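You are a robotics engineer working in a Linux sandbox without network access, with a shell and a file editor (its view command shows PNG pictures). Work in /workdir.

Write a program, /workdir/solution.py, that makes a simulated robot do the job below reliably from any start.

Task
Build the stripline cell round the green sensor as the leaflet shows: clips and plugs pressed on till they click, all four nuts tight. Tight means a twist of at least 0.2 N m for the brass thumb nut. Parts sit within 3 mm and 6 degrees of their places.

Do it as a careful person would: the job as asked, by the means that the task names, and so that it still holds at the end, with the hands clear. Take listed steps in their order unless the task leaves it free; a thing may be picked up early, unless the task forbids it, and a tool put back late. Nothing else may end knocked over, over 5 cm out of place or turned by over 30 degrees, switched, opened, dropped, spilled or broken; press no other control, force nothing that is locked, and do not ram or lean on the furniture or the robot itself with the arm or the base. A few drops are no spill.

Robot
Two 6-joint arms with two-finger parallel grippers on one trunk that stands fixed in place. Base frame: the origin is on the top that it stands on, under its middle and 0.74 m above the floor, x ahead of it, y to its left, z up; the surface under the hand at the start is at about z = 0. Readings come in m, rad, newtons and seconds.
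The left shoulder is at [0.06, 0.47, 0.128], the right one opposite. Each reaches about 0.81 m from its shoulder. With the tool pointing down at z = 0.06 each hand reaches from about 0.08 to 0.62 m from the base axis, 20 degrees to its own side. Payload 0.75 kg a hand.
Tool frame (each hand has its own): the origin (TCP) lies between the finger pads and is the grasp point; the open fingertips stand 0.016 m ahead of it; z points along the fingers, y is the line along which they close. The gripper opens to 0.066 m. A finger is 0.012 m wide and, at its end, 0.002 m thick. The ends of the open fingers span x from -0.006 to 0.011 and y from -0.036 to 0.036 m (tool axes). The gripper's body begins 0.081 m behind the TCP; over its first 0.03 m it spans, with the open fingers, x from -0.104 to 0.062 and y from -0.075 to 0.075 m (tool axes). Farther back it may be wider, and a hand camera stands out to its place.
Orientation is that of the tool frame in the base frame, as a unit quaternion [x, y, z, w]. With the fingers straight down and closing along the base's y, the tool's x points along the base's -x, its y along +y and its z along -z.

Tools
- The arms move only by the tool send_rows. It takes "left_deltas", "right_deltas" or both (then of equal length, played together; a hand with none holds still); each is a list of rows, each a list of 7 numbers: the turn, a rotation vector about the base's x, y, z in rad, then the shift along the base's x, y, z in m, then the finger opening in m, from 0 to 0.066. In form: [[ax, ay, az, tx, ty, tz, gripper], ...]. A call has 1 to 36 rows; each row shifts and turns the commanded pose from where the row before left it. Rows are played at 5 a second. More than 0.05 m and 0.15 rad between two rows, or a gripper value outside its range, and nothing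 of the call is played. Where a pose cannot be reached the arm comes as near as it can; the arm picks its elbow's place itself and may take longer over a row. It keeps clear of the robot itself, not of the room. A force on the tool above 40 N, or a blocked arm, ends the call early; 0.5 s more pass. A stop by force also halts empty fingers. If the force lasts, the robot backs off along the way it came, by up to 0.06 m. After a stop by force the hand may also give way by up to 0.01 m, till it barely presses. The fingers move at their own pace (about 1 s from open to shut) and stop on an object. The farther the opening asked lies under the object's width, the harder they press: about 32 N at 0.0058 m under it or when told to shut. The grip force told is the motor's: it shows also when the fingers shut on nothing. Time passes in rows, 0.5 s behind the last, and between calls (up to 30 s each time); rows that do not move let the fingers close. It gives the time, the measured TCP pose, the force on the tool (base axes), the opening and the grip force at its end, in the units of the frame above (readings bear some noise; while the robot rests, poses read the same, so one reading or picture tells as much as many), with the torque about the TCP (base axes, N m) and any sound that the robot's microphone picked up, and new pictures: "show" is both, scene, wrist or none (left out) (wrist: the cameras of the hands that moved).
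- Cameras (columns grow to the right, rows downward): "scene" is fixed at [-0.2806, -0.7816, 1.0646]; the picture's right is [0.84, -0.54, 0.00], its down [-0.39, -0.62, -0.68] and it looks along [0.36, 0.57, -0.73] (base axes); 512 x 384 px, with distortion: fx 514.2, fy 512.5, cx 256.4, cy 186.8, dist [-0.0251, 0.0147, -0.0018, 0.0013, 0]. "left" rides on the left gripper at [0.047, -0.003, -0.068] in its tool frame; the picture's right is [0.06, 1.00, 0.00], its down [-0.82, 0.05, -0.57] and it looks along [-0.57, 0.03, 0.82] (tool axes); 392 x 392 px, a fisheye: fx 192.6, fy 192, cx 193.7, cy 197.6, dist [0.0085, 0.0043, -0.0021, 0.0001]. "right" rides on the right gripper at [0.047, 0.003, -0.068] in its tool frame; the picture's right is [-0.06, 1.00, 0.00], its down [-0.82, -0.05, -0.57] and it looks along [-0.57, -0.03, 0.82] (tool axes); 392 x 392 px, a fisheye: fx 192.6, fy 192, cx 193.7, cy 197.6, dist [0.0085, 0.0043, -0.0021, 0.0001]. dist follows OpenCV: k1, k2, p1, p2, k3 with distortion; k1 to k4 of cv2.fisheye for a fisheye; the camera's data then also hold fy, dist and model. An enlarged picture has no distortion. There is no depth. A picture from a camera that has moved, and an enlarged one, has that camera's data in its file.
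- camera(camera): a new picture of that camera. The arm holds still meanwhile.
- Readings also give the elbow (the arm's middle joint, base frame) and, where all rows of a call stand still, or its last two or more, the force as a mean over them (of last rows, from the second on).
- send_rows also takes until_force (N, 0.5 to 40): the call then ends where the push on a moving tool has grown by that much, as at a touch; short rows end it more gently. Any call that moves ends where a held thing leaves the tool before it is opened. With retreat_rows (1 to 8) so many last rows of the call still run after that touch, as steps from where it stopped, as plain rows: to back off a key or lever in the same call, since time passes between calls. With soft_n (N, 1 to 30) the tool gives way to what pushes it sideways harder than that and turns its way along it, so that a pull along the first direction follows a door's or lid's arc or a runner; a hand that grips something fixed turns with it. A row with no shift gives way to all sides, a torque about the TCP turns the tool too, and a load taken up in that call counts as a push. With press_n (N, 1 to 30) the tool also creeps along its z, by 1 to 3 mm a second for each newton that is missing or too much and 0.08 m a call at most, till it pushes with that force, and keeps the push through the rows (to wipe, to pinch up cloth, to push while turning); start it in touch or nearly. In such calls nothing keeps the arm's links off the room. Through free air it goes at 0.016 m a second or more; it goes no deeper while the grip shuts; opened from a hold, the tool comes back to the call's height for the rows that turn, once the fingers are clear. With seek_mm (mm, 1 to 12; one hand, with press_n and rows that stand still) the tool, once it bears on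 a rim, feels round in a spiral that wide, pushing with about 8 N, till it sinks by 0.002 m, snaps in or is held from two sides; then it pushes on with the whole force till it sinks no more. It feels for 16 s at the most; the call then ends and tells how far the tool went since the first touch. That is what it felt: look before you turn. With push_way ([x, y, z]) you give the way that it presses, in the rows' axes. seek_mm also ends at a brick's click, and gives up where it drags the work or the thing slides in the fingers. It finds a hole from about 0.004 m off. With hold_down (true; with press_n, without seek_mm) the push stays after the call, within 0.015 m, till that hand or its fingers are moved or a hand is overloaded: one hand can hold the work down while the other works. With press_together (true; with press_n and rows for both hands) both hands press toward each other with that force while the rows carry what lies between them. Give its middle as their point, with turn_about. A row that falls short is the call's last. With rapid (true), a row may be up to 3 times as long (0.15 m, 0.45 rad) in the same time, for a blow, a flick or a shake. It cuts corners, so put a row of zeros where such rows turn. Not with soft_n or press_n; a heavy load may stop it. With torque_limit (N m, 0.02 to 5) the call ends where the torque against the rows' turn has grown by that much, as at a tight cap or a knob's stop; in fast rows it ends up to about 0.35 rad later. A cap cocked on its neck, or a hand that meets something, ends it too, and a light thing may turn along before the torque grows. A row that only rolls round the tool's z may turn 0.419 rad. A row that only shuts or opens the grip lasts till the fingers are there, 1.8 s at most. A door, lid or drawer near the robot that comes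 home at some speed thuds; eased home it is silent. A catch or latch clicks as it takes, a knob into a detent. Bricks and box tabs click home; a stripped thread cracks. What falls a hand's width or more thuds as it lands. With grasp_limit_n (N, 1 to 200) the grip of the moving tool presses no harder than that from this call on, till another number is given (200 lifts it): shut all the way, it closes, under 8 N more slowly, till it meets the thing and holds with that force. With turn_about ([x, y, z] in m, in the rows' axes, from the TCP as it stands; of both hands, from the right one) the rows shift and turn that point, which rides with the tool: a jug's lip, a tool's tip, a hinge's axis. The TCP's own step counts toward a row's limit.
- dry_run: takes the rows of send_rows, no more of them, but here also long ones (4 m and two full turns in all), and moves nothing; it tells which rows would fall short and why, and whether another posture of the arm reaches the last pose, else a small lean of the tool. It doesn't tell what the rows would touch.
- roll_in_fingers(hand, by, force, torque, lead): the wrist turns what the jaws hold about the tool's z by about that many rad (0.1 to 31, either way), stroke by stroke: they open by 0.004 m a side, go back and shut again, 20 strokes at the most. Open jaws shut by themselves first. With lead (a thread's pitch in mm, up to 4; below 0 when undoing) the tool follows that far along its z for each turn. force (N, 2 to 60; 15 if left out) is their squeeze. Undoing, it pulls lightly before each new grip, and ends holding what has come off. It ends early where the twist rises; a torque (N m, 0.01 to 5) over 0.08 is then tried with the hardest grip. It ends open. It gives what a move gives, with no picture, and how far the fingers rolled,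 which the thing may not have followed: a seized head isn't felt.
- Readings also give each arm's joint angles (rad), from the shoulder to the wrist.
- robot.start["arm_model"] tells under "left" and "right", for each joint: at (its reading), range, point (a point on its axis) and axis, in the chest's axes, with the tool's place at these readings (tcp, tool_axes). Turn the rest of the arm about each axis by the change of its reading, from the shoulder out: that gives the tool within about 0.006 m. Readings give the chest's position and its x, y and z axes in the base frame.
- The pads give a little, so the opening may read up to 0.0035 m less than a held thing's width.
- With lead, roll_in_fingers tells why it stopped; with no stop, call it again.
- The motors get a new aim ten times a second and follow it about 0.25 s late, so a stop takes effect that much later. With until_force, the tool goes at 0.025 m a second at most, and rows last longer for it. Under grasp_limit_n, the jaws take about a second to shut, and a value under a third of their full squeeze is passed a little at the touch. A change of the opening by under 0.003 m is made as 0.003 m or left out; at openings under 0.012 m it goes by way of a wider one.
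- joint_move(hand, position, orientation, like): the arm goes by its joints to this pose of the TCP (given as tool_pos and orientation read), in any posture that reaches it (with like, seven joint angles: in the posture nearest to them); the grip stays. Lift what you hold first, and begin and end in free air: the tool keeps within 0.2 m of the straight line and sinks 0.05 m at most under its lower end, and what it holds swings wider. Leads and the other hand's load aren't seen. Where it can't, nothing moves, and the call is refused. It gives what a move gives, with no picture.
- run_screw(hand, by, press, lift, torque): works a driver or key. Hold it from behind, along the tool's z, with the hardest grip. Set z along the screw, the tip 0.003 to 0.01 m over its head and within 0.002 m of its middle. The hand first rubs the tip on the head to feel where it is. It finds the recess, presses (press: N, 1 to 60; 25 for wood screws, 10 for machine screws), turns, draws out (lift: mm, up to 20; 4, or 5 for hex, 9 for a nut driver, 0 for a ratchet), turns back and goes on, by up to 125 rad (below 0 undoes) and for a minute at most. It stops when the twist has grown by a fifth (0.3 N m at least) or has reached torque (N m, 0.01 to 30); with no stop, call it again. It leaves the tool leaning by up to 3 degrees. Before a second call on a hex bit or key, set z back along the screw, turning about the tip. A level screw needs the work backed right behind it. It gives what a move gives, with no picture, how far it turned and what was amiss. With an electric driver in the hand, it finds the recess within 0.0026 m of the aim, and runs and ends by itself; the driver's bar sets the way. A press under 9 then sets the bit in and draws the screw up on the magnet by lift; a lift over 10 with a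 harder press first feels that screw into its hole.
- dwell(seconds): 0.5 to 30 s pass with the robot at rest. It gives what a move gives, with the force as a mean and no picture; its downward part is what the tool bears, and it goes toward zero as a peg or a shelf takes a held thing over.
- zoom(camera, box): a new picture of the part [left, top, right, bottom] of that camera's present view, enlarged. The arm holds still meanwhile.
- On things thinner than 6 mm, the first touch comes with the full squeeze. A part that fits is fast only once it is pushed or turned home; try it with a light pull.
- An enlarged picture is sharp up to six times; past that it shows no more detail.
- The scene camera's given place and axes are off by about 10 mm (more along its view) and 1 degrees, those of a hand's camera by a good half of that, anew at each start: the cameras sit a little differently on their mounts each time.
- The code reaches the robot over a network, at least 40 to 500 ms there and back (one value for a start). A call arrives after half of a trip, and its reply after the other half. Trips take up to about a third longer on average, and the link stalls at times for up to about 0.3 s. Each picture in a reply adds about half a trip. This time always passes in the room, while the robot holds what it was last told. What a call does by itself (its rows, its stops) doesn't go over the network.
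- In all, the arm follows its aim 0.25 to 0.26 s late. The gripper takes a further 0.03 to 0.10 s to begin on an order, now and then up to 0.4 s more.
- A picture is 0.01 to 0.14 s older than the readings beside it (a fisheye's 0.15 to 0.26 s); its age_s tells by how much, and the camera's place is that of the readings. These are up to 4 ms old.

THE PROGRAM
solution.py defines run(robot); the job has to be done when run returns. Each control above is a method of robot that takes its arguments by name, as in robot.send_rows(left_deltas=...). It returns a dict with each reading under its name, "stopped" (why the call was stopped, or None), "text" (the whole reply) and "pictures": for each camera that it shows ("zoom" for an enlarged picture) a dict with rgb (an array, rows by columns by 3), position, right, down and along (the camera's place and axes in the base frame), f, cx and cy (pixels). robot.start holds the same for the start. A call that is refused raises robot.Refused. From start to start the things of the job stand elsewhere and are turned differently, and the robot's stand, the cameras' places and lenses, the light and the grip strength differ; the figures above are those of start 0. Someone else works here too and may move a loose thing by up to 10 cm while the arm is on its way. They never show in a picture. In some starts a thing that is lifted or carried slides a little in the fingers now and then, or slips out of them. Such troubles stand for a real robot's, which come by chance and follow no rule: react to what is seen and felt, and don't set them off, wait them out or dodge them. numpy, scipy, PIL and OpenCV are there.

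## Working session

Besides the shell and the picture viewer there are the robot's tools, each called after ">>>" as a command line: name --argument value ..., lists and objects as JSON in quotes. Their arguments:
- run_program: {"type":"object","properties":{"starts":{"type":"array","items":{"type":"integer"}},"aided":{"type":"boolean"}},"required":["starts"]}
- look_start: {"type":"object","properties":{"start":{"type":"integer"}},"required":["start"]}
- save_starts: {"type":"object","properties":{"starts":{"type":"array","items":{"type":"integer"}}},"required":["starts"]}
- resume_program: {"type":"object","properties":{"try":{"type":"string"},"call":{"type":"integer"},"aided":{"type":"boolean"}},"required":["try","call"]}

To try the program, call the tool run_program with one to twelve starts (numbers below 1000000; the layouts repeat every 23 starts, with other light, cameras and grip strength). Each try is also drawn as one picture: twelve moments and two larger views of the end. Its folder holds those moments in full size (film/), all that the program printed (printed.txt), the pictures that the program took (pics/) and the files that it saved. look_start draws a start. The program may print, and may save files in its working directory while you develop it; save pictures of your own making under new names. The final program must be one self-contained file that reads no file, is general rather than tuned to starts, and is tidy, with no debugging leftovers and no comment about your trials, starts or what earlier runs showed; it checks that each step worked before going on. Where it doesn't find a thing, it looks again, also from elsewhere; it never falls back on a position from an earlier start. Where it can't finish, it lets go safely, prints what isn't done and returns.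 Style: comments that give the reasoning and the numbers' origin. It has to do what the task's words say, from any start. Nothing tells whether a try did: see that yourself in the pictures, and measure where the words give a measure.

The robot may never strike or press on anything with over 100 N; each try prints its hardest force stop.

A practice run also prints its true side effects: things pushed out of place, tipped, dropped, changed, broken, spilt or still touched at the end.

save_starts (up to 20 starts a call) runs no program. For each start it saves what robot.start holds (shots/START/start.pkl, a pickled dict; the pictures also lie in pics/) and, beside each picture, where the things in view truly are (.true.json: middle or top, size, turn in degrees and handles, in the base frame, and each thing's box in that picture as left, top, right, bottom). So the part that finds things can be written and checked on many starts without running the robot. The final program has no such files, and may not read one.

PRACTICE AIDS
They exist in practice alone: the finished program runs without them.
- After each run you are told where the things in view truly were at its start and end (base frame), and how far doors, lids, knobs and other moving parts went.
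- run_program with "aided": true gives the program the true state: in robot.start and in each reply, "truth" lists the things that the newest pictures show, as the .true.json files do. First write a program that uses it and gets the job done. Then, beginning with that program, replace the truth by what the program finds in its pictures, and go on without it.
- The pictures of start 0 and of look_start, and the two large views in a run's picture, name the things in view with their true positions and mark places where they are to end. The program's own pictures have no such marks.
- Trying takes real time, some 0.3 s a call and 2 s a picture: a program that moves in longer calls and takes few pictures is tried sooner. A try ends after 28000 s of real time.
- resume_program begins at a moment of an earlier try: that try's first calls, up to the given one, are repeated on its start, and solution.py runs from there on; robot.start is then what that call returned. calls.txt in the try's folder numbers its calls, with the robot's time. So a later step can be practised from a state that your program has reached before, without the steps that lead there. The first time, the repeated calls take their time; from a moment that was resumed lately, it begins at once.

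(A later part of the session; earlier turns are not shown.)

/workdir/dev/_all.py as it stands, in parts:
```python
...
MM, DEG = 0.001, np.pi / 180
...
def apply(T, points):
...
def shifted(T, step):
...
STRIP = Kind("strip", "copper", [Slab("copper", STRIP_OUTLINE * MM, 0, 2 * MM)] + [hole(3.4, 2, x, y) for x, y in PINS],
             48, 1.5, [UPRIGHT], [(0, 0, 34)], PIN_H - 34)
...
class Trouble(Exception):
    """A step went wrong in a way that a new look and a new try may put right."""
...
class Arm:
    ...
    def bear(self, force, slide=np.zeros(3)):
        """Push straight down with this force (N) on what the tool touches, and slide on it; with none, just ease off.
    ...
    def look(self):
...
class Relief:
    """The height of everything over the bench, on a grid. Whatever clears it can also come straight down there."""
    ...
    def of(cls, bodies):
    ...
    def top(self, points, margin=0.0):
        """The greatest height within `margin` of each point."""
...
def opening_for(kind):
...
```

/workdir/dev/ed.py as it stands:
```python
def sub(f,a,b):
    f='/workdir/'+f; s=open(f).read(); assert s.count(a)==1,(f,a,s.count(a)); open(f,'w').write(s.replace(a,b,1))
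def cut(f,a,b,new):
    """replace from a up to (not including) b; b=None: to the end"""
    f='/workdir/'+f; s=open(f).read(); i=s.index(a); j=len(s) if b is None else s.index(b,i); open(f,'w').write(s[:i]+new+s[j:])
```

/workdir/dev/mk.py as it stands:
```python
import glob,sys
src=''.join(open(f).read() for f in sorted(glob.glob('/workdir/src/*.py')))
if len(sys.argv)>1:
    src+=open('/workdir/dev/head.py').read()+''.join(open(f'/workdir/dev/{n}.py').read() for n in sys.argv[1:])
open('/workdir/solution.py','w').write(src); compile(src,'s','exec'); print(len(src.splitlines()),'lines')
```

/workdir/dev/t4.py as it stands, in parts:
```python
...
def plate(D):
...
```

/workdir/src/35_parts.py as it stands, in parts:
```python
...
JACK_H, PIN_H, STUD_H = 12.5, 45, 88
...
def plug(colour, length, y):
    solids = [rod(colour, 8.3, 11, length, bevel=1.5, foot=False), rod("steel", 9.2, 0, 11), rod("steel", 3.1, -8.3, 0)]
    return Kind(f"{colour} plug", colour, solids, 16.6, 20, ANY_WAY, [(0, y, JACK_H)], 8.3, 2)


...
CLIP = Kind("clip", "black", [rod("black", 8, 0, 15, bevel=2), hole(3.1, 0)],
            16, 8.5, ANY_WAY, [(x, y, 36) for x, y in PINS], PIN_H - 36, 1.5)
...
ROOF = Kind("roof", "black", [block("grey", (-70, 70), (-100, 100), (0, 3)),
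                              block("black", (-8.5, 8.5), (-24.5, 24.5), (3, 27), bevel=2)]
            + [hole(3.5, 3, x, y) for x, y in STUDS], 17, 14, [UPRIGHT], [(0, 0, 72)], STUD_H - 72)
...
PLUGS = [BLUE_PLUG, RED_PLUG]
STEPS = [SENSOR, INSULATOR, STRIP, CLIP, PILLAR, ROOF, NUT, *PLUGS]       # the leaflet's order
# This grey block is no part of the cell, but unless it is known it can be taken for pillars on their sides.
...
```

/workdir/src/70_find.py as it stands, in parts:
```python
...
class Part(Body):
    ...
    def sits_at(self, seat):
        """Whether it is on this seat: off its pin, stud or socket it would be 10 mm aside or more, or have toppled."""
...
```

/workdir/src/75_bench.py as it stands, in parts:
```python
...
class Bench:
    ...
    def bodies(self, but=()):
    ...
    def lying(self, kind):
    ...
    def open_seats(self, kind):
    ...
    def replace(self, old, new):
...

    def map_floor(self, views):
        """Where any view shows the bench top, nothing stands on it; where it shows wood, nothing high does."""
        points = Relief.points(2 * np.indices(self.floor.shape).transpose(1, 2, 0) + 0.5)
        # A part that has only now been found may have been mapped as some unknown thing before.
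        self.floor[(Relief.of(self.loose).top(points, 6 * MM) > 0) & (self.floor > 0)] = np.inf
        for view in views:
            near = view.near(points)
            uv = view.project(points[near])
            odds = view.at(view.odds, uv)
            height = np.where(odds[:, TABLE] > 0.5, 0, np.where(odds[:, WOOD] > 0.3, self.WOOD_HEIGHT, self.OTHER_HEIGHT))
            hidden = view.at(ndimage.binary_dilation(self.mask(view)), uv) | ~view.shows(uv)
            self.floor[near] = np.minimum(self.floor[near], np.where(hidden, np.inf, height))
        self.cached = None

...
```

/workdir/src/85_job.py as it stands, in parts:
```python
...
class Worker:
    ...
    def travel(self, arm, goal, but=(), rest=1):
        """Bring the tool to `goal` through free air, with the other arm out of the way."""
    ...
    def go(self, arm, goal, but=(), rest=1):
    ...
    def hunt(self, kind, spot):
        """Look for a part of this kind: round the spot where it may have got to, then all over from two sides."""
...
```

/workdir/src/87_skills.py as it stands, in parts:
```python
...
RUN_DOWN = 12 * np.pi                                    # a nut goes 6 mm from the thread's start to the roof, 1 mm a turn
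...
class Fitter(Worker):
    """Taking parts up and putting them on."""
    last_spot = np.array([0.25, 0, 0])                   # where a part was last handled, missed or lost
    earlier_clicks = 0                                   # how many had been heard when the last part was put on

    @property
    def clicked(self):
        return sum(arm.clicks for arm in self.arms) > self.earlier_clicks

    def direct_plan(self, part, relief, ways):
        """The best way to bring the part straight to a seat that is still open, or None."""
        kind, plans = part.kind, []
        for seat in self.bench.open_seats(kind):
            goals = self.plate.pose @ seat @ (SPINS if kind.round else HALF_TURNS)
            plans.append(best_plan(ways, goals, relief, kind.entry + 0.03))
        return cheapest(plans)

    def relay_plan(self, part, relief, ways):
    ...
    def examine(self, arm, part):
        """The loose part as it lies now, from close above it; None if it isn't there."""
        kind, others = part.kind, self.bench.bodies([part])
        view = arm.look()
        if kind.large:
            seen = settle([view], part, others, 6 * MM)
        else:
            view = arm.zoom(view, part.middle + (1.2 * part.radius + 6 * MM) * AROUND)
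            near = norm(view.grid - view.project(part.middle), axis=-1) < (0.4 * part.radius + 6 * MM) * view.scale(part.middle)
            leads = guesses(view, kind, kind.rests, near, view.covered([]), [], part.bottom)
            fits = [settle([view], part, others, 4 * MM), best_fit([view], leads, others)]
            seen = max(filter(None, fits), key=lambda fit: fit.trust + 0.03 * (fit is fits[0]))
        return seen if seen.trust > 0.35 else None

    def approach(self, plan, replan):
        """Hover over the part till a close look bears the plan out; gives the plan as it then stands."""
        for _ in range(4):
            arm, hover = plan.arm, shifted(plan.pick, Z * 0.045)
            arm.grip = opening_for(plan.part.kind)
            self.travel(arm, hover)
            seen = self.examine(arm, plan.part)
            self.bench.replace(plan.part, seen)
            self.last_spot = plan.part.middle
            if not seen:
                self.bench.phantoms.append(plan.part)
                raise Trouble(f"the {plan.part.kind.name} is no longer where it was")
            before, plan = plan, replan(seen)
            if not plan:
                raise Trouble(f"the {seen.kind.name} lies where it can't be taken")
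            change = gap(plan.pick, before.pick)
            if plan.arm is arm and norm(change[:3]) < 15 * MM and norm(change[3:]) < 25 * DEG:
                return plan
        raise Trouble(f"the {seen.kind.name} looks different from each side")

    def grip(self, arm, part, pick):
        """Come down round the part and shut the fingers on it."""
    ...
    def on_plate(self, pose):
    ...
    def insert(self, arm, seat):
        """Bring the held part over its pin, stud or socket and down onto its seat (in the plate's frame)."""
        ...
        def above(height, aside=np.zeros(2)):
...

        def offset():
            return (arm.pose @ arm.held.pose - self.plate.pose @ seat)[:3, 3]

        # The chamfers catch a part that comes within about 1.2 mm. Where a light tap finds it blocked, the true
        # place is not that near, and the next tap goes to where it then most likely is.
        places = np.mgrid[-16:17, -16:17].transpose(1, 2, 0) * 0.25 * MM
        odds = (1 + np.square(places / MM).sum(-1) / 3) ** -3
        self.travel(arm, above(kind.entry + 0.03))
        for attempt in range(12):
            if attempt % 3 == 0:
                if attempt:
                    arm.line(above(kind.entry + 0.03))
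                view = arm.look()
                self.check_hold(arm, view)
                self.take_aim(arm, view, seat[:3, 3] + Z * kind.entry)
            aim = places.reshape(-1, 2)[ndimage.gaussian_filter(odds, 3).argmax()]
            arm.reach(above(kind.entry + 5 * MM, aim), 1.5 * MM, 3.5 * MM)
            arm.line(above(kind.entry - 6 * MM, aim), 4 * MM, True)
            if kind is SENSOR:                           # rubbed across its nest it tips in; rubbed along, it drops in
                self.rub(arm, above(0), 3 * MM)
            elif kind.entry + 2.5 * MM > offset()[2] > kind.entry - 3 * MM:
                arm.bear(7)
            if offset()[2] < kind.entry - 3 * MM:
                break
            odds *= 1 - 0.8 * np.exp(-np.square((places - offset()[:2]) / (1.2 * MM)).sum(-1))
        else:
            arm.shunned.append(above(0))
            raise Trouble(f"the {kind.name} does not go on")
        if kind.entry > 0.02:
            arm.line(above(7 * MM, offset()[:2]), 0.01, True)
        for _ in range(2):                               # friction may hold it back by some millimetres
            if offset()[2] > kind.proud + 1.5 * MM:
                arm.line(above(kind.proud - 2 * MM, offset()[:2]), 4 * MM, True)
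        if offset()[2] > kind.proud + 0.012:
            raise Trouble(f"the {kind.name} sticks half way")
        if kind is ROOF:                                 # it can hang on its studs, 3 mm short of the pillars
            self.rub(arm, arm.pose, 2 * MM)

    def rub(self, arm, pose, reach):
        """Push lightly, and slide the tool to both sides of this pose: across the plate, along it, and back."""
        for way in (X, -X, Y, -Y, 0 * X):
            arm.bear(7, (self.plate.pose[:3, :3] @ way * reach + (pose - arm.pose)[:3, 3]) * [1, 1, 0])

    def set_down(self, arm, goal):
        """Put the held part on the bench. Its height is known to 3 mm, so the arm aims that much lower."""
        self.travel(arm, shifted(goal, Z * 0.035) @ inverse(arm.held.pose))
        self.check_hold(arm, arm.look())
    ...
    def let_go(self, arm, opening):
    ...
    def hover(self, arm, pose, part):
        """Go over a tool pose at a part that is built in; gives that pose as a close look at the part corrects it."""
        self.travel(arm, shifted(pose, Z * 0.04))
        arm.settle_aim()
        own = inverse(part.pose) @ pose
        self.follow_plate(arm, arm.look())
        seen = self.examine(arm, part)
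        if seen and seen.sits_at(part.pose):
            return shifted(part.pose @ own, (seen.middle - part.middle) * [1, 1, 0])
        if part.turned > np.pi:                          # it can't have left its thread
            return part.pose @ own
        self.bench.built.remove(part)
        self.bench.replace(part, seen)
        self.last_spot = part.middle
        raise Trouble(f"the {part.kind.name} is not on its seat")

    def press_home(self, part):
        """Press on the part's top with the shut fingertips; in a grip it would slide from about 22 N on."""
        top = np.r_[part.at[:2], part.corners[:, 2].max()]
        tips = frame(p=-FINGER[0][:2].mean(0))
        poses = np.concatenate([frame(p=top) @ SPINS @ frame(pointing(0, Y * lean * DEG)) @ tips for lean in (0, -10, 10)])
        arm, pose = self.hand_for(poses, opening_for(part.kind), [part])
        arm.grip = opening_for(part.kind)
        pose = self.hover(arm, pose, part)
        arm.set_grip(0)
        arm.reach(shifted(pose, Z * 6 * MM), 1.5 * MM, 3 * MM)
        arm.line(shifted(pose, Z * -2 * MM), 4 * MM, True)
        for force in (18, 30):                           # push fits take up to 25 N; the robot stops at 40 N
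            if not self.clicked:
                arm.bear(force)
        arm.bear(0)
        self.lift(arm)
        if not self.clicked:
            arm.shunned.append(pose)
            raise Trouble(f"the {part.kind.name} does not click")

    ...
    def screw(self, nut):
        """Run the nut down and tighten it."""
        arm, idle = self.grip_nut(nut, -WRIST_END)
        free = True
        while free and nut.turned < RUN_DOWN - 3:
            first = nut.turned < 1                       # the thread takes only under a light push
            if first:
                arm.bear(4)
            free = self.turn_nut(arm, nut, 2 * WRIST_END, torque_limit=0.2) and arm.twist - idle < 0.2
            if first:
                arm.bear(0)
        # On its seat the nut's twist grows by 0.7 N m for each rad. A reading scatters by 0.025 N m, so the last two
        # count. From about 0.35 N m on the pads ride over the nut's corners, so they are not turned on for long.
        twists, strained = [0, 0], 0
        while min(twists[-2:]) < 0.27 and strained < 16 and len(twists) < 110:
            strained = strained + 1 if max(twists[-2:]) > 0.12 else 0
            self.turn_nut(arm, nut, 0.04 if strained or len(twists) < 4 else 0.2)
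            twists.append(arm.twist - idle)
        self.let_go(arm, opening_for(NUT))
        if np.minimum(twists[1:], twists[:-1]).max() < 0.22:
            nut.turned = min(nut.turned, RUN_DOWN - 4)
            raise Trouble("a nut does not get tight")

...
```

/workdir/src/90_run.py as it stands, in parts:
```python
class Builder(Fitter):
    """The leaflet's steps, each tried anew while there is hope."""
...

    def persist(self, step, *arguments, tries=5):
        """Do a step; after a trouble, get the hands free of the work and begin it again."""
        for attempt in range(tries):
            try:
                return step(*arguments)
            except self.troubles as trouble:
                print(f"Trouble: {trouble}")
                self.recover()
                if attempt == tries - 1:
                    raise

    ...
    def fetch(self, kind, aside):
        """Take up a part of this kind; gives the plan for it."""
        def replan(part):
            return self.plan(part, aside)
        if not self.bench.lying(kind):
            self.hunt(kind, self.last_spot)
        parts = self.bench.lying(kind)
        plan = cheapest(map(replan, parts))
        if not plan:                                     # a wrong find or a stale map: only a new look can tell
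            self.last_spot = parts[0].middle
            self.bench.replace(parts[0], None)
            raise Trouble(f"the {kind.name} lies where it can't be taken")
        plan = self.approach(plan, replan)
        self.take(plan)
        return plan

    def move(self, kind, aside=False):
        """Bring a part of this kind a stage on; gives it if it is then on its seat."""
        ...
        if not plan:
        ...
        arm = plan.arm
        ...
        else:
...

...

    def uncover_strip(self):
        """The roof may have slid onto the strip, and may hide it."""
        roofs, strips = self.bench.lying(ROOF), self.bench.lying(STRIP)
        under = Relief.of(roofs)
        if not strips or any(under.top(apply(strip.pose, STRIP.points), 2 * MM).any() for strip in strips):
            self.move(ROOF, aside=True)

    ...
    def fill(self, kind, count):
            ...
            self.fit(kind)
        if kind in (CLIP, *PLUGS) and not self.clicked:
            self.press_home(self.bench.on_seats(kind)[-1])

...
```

View /workdir/runs/041_start1/film.png

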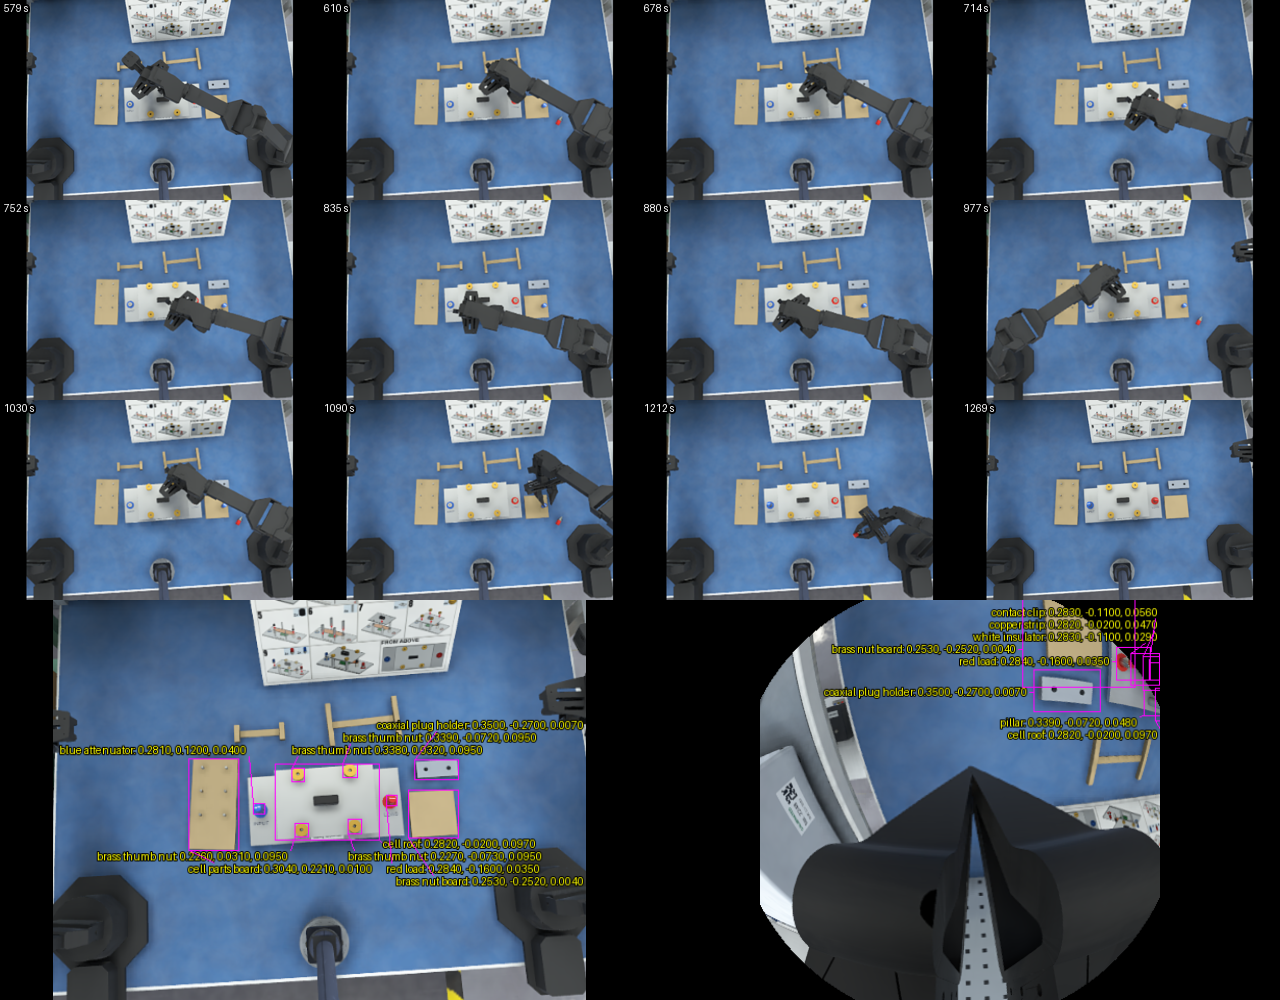

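```bash
cd /workdir && cat > tmp/e.py <<'EOF'
import sys; sys.path.insert(0,'dev')
from ed import *
f='src/35_parts.py'
sub(f,'[(0, y, JACK_H)], 8.3, 2)','[(0, y, JACK_H)], 8.3, 4.5)')
sub(f,'''STEPS = [''','''PUSH_FITS = [CLIP, *PLUGS]
STEPS = [''')
f='src/87_skills.py'
sub(f,'''        self.travel(arm, above(kind.entry + 0.03))
        for attempt''','''        inside = max(kind.entry - 3 * MM, (kind.entry + kind.proud) / 2)
        self.travel(arm, above(kind.entry + 0.03))
        for attempt''')
sub(f,'''            elif kind.entry + 2.5 * MM > offset()[2] > kind.entry - 3 * MM:
                arm.bear(7)
            if offset()[2] < kind.entry - 3 * MM:
''','''            elif kind.entry + 2.5 * MM > offset()[2] > inside:
                arm.bear(7)
            if offset()[2] < inside:
''')
sub(f,'''            if offset()[2] > kind.proud + 1.5 * MM:''','''            if offset()[2] > kind.proud + 1.5 * MM and kind not in PLUGS:''')
sub(f,'''            self.rub(arm, arm.pose, 2 * MM)

    def rub(''','''            self.rub(arm, arm.pose, 2 * MM)
        if kind in PUSH_FITS:
            self.press(arm)

    def press(self, arm):
        for force in (17, 29):                           # push fits take up to 25 N; the robot stops at 40 N
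            if not self.clicked:
                arm.bear(force)

    def rub(''')
sub(f,'''        for force in (18, 30):                           # push fits take up to 25 N; the robot stops at 40 N
            if not self.clicked:
                arm.bear(force)
        arm.bear(0)''','''        self.press(arm)
        arm.bear(0)''')
sub(f,'''        twists, strained = [0, 0], 0
''','''        twists, strained, wary = [0, 0], 0, 14 if snug else 4
''')
sub(f,'len(twists) < 4 else','len(twists) < wary else')
sub(f,'''        free = True
        while free''','''        free, snug = True, nut.turned > RUN_DOWN - 3
        while free''')
sub(f,'''        self.bench.built.remove(part)
        self.bench.replace(part, seen)
        self.last_spot = part.middle
        raise Trouble(f"the {part.kind.name} is not on its seat")
''','''        self.bench.built.remove(part)
        self.bench.replace(part, seen)
        raise Trouble(f"the {part.kind.name} is not on its seat")
''')
sub(f,'''        kind, others = part.kind, self.bench.bodies([part])
        view = arm.look()''','''        kind, others = part.kind, self.bench.bodies([part])
        view, self.last_spot = arm.look(), part.middle''')
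sub(f,'''            self.last_spot = plan.part.middle
''','')
f='src/75_bench.py'
sub(f,'''    def map_floor(''','''    def adopt(self, kind):
        """Count a part of this kind as built in if it was seen on an open seat; gives whether there is one."""
        for part, seat in itertools.product(self.lying(kind), self.open_seats(kind)):
            pose = shifted(self.plate.pose @ seat, Z * kind.proud)
            if part.sits_at(pose):
                self.replace(part, None)
                self.built.append(Part(kind, pose))
                return True
        return False

    def map_floor(''')
f='src/90_run.py'
sub(f,'''        if not self.bench.lying(kind):
            self.hunt(kind, self.last_spot)
        parts = self.bench.lying(kind)
''','''        parts = self.bench.lying(kind)
''')
cut(f,'    def move(self, kind','    def uncover_strip','''    def locate(self, kind):
        """See to it that a part of this kind is in hand, or that it is known where one is."""
        if not self.holder and not self.bench.lying(kind):
            self.hunt(kind, self.last_spot)

    def move(self, kind, aside=False):
        """Bring a part of this kind a stage on: onto its seat, or to a place from where that can be done."""
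        plan = self.plan(self.holder.held, aside, self.holder) if self.holder else self.fetch(kind, aside)
        if not plan:
            raise Trouble(f"the {kind.name} can't be put anywhere as it is held")
        if plan.direct:
            seat = self.on_plate(plan.goal)
            self.insert(plan.arm, seat)
            part = Part(kind, shifted(self.plate.pose @ seat, Z * kind.proud))
        else:
            self.set_down(plan.arm, plan.goal)
            part = Part(kind, plan.goal)
        self.bench.loose.append(part)
        self.let_go(plan.arm, opening_for(kind))
        if plan.direct and not self.clicked:
            self.bench.replace(part, self.examine(plan.arm, part))

    def fit(self, kind):
        """Put one part of this kind on its seat, by way of the bench where no hand can do it in one go."""
        for _ in range(6):
            self.locate(kind)
            if self.bench.adopt(kind):
                return
            self.move(kind)
        raise Trouble(f"no way was found to bring the {kind.name} to its seat")

''')
sub(f,'''            self.move(ROOF, aside=True)''','''            self.locate(ROOF)
            self.move(ROOF, aside=True)''')
sub(f,'kind in (CLIP, *PLUGS) and','kind in PUSH_FITS and')
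sub(f,'''    def persist(''','''    @property
    def holder(self):
        return next((arm for arm in self.arms if arm.held), None)

    def persist(''')
EOF
python tmp/e.py && cat > dev/noscrew.py <<'EOF'
Builder.tighten_nuts=lambda W:None
EOF
python dev/mk.py spies noscrew
```

```text
2364 lines
```

```bash
cd /workdir && cat > tmp/e.py <<'EOF'
import sys; sys.path.insert(0,'dev')
from ed import *
f='src/90_run.py'
cut(f,'        roofs, strips = self.bench.lying(ROOF)','            self.locate(ROOF)','''        under, strips = Relief.of(self.bench.lying(ROOF)), self.bench.lying(STRIP)
        if self.holder or not strips or under.top(apply(strips[0].pose, STRIP.points), 2 * MM).any():
''')
EOF
python tmp/e.py && python dev/mk.py spies noscrew
```

```text
2363 lines
```

>>> run_program --starts '[0,5]'

```text
start 0: the program ran to its end; ended at 702 s after 465 calls; force stops 0; side effects: none; picture: runs/042_start0/film.png
truly, at the start (base frame, m): pillar middle [0.289, 0.239, 0.044], turned 175.0 degrees; pillar middle [0.285, 0.188, 0.044], turned 175.0 degrees; pillar middle [0.237, 0.244, 0.044], turned 175.0 degrees; pillar middle [0.233, 0.192, 0.044], turned 175.0 degrees; white insulator middle [0.039, 0.205, 0.017], turned 103.0 degrees; white insulator middle [0.308, 0.131, 0.017], turned -150.0 degrees; green sensor middle [0.3, -0.399, 0.009], turned 24.0 degrees; copper strip middle [0.377, 0.123, 0.013], turned -83.0 degrees; cell roof middle [0.4, -0.018, 0.026], turned -84.0 degrees; brass thumb nut middle [0.055, -0.185, 0.009], turned -105.0 degrees; brass thumb nut middle [-0.076, -0.226, 0.009], turned -40.0 degrees; brass thumb nut middle [0.023, -0.124, 0.009], turned 72.0 degrees; brass thumb nut middle [0.334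, -0.255, 0.009], turned -67.0 degrees; contact clip middle [0.343, 0.274, 0.008], turned 41.0 degrees; contact clip middle [0.301, 0.316, 0.008], turned 143.0 degrees; blue attenuator middle [0.419, -0.245, 0.009], turned -146.0 degrees
truly, at the end (base frame, m): pillar middle [0.129, -0.072, 0.048], turned 102.0 degrees; pillar middle [0.241, 0.032, 0.048], turned 147.0 degrees; pillar middle [0.241, -0.072, 0.048], turned -139.0 degrees; pillar middle [0.129, 0.032, 0.048], turned 161.0 degrees; white insulator middle [0.185, -0.11, 0.029], turned -48.0 degrees; green sensor middle [0.185, -0.02, 0.021], turned 89.0 degrees; copper strip middle [0.184, -0.019, 0.047], turned -90.0 degrees; cell roof middle [0.398, -0.362, 0.014], turned 180.0 degrees; brass thumb nut middle [0.055, -0.185, 0.009], turned -105.0 degrees; brass thumb nut middle [-0.076, -0.226, 0.009], turned -40.0 degrees; brass thumb nut middle [0.023, -0.124, 0.009], turned 72.0 degrees; brass thumb nut middle [0.334, -0.255, 0.009], turned -67.0 degrees; contact clip middle [0.185, -0.11, 0.056], turned 72.0 degrees; contact clip middle [0.185, 0.07, 0.056], turned 134.0 degrees; blue attenuator middle [0.419, -0.245, 0.009], turned -146.0 degrees; red load middle [0.05, -0.292, 0.009], turned -10.0 degrees
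  at [ 1.2 -0.4  5. ] [ 0.5 -3.9  1.4]
[384]   seen pillar l [0.6 0.4 1.9 0.3 0.1] 0.58 U 13.83
[384] CP pillar3 563 755
[387]   seen pillar l [-3.5  3.   1.6  1.  -0.1] 0.55 U 9.91
[387] take pillar l direct 0.78 20 20 [0.235, 0.249, 0.046]
[397]   held [ 0.4  0.6  0.4 -0.1] [0.44, 0.43] w 16.8
[398]   plate [-0.5 -0.3  0.1] [0.78 0.78 0.78] trim [-0.2  0.1 -0.   0.1  0.2  0. ] 0.74
[401]     at [ 0.9 -0.2 82.7] [  5.9 -13.5   1.5]
[402]     at [-1.1 -8.5 15.6] [ 1.7 -7.2  5.2]
[403]     at [-1.2 -7.8 -0.5] [-4.3 13.6  0.2]
[408]   seen pillar l [ 0.3  0.2  1.1  0.3 -0.3] 0.55 U 12.99
[408] CP roof0 593 795
[411]   seen roof r [-0.1  0.5  3.  -0.4 -0.2] 0.77 U 2.42
[411] take roof r direct 0.11 0 0 [0.4, -0.359, 0.017]
[418]   held [ 0.2  0.1 -0.1 -0.7] [0.71, 0.71] w 17.5
[420]   plate [-0.4  0.2  0. ] [0. 0. 0.] trim [0. 0. 0. 0. 0. 0.] None
Trouble: the base plate is not where it was
[420] TROUBLE above
[421] CP roof0 618 818
[423]   held [ 0.   0.  -0.1 -0.1] [0.72, 0.72] w 17.5
[425]   plate [-0.6  0.4 -0.1] [0. 0. 0.] trim [0. 0. 0. 0. 0. 0.] None
Trouble: the base plate is not where it was
[425] TROUBLE above
[426] CP roof0 628 829
[428]   held [ 0.  -0.   0.   0.1] [0.72, 0.72] w 17.5
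[430]   plate [-0.4 -0.3 -0.1] [0. 0. 0.] trim [0. 0. 0. 0. 0. 0.] None
Trouble: the base plate is not where it was
[430] TROUBLE above
[431] CP roof0 638 841
[433]   held [ 0.1 -0.   0.3  0.4] [0.73, 0.73] w 17.5
[435]   plate [0.4 0.4 0.2] [0. 0. 0.] trim [0. 0. 0. 0. 0. 0.] None
Trouble: the base plate is not where it was
[435] TROUBLE above
[436] CP roof0 648 851
[438]   held [ 0.  -0.   0.1  0.1] [0.74, 0.74] w 17.5
[440]   plate [-0.  -1.1 -0. ] [0. 0. 0.] trim [0. 0. 0. 0. 0. 0.] None
Trouble: the base plate is not where it was
[440] TROUBLE above
[441] CP roof0 658 863
[443]   held [ 0. -0.  0.  0.] [0.73, 0.74] w 17.5
[445]   plate [ 0.2  0.7 -0. ] [0. 0. 0.] trim [0. 0. 0. 0. 0. 0.] None
Trouble: the base plate is not where it was
[445] TROUBLE above
[446] CP roof0 668 874
[448]   held [ 0. -0. -0. -0.] [0.74, 0.74] w 17.5
[450]   plate [-0.5 -0.1 -0.1] [0. 0. 0.] trim [0. 0. 0. 0. 0. 0.] None
Trouble: the base plate is not where it was
[450] TROUBLE above
[451] CP roof0 678 885
[453]   held [ 0. -0.  0.  0.] [0.75, 0.75] w 17.5
[455]   plate [ 0.3 -0.4 -0.1] [0. 0. 0.] trim [0. 0. 0. 0. 0. 0.] None
Trouble: the base plate is not where it was
[455] TROUBLE above
Not done: roof, nut, blue plug, red plug
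[458]   held [ 0.  -0.  -0.1 -0. ] [0.74, 0.74] w 17.5

start 5: the program ran to its end; ended at 645 s after 383 calls; force stops 0; side effects: none; picture: runs/042_start5/film.png
truly, at the start (base frame, m): pillar middle [0.358, 0.241, 0.044], turned 177.0 degrees; pillar middle [0.355, 0.189, 0.044], turned 177.0 degrees; pillar middle [0.306, 0.244, 0.044], turned 177.0 degrees; pillar middle [0.303, 0.192, 0.044], turned 177.0 degrees; white insulator middle [0.446, 0.241, 0.017], turned 63.0 degrees; white insulator middle [0.079, 0.278, 0.017], turned -163.0 degrees; green sensor middle [0.376, -0.427, 0.009], turned 115.0 degrees; copper strip middle [0.466, 0.073, 0.013], turned -90.0 degrees; cell roof middle [0.468, -0.189, 0.025], turned 87.0 degrees; brass thumb nut middle [0.146, -0.16, 0.009], turned 0.0 degrees; brass thumb nut middle [0.179, -0.26, 0.012], turned 84.0 degrees; brass thumb nut middle [0.06, -0.135, 0.009], turned -54.0 degrees; brass thumb nut middle [0.247, -0.336, 0.012], turned 0.0 degrees; contact clip middle [0.39, 0.01, 0.008], turned 85.0 degrees; contact clip middle [0.114, -0.037, 0.008], turned -138.0 degrees; blue attenuator middle [0.099, -0.3, 0.009], turned -96.0 degrees
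truly, at the end (base frame, m): pillar middle [0.229, 0.032, 0.048], turned 180.0 degrees; pillar middle [0.341, 0.032, 0.048], turned -155.0 degrees; pillar middle [0.341, -0.072, 0.048], turned -38.0 degrees; pillar middle [0.229, -0.072, 0.048], turned 123.0 degrees; white insulator middle [0.285, 0.07, 0.029], turned 64.0 degrees; white insulator middle [0.285, -0.11, 0.029], turned 47.0 degrees; green sensor middle [0.286, -0.021, 0.021], turned 90.0 degrees; copper strip middle [0.285, -0.02, 0.047], turned -90.0 degrees; cell roof middle [0.503, -0.398, 0.014], turned -29.0 degrees; brass thumb nut middle [0.146, -0.16, 0.009], turned 0.0 degrees; brass thumb nut middle [0.179, -0.26, 0.012], turned 84.0 degrees; brass thumb nut middle [0.06, -0.135, 0.009], turned -54.0 degrees; brass thumb nut middle [0.247, -0.336, 0.012], turned 0.0 degrees; contact clip middle [0.285, -0.11, 0.056], turned 36.0 degrees; contact clip middle [0.285, 0.07, 0.056], turned -121.0 degrees; blue attenuator middle [0.099, -0.3, 0.009], turned -96.0 degrees
 0.7 -0.2 -0. ] 0.59 U 12.62
[240] CP pillar3 416 416
[243]   seen pillar l [-2.3  4.  -0.7  0.4  0.6] 0.68 U 8.39
[243] take pillar l direct 1.24 20 20 [0.307, 0.246, 0.044]
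[251]   held [-0.1  0.2 -1.   0.2] [0.52, 0.51] w 16.2
[252]   plate [ 0.7  0.1 -0.1] [0.78 0.78 0.78] trim [ 1.2 -0.9 -0.9  0.2  0.2 -0. ] 0.7
[255]     at [ 0.9 -1.6 88.6] [  9.1 -16.3   3.2]
[256]     bear 7 [-0.4  2.3 -6.6] [ 0.   1.9 82. ] [ 3.5 -4.4  3.9]
[257]     at [ 1.  -0.5 13.3] [ 0.7 -1.5  4.3]
[258]     at [1.2 0.2 3.2] [-2.4  6.8  0.6]
[259]     at [1.1 0.1 2.4] [-3.7  8.7  2.6]
[264]   seen pillar l [ 0.3 -0.1  0.9 -0.1  0.2] 0.57 U 12.8
[264] CP roof0 452 475
[267]   seen roof r [ 0.3  0.3 -0.3 -0.1 -0. ] 0.76 U 5.29
[267] take roof r direct 0.07 4 0 [0.467, -0.192, 0.026]
[276]   held [-0.1 -0.1 -0.2  0.1] [0.72, 0.72] w 17.5
[282]   plate [-0.7  0.8 -0. ] [0. 0. 0.] trim [0. 0. 0. 0. 0. 0.] None
Trouble: the base plate is not where it was
[282] TROUBLE above
[283] CP roof0 488 507
[285]   held [-0.  0.  0.  0.] [0.74, 0.74] w 17.5
[297]   plate [0. 0. 0.] [0. 0. 0.] trim [0. 0. 0. 0. 0. 0.] None
Trouble: the base plate is not where it was
[297] TROUBLE above
[298] CP roof0 511 535
[300]   held [-0.  -0.  -0.1 -0.1] [0.71, 0.71] w 17.5
[308]   plate [-15.8  15.8   0. ] [0. 0. 0.] trim [0. 0. 0. 0. 0. 0.] None
Trouble: the base plate is not where it was
[308] TROUBLE above
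[309] CP roof0 529 556
[311]   held [-0.1  0.  -0.5 -0.7] [0.68, 0.68] w 17.5
[321]   plate [0. 0. 0.] [0. 0. 0.] trim [0. 0. 0. 0. 0. 0.] None
Trouble: the base plate is not where it was
[321] TROUBLE above
[322] CP roof0 549 580
[324]   held [ 0.2 -0.   0.5  0.9] [0.74, 0.74] w 17.5
[334]   plate [0. 0. 0.] [0. 0. 0.] trim [0. 0. 0. 0. 0. 0.] None
Trouble: the base plate is not where it was
[334] TROUBLE above
[335] CP roof0 569 604
[337]   held [ 0. -0. -0. -0.] [0.74, 0.74] w 17.5
[347]   plate [0. 0. 0.] [0. 0. 0.] trim [0. 0. 0. 0. 0. 0.] None
Trouble: the base plate is not where it was
[347] TROUBLE above
[348] CP roof0 590 628
[350]   held [0. 0. 0. 0.] [0.74, 0.74] w 17.5
[360]   plate [0. 0. 0.] [0. 0. 0.] trim [0. 0. 0. 0. 0. 0.] None
Trouble: the base plate is not where it was
[360] TROUBLE above
[361] CP roof0 610 652
[363]   held [ 0. -0.  0. -0.] [0.73, 0.73] w 17.5
[373]   plate [0. 0. 0.] [0. 0. 0.] trim [0. 0. 0. 0. 0. 0.] None
Trouble: the base plate is not where it was
[373] TROUBLE above
Not done: roof, nut, blue plug, red plug
[376]   held [ 0. -0.  0. -0.] [0.73, 0.73] w 17.5
```

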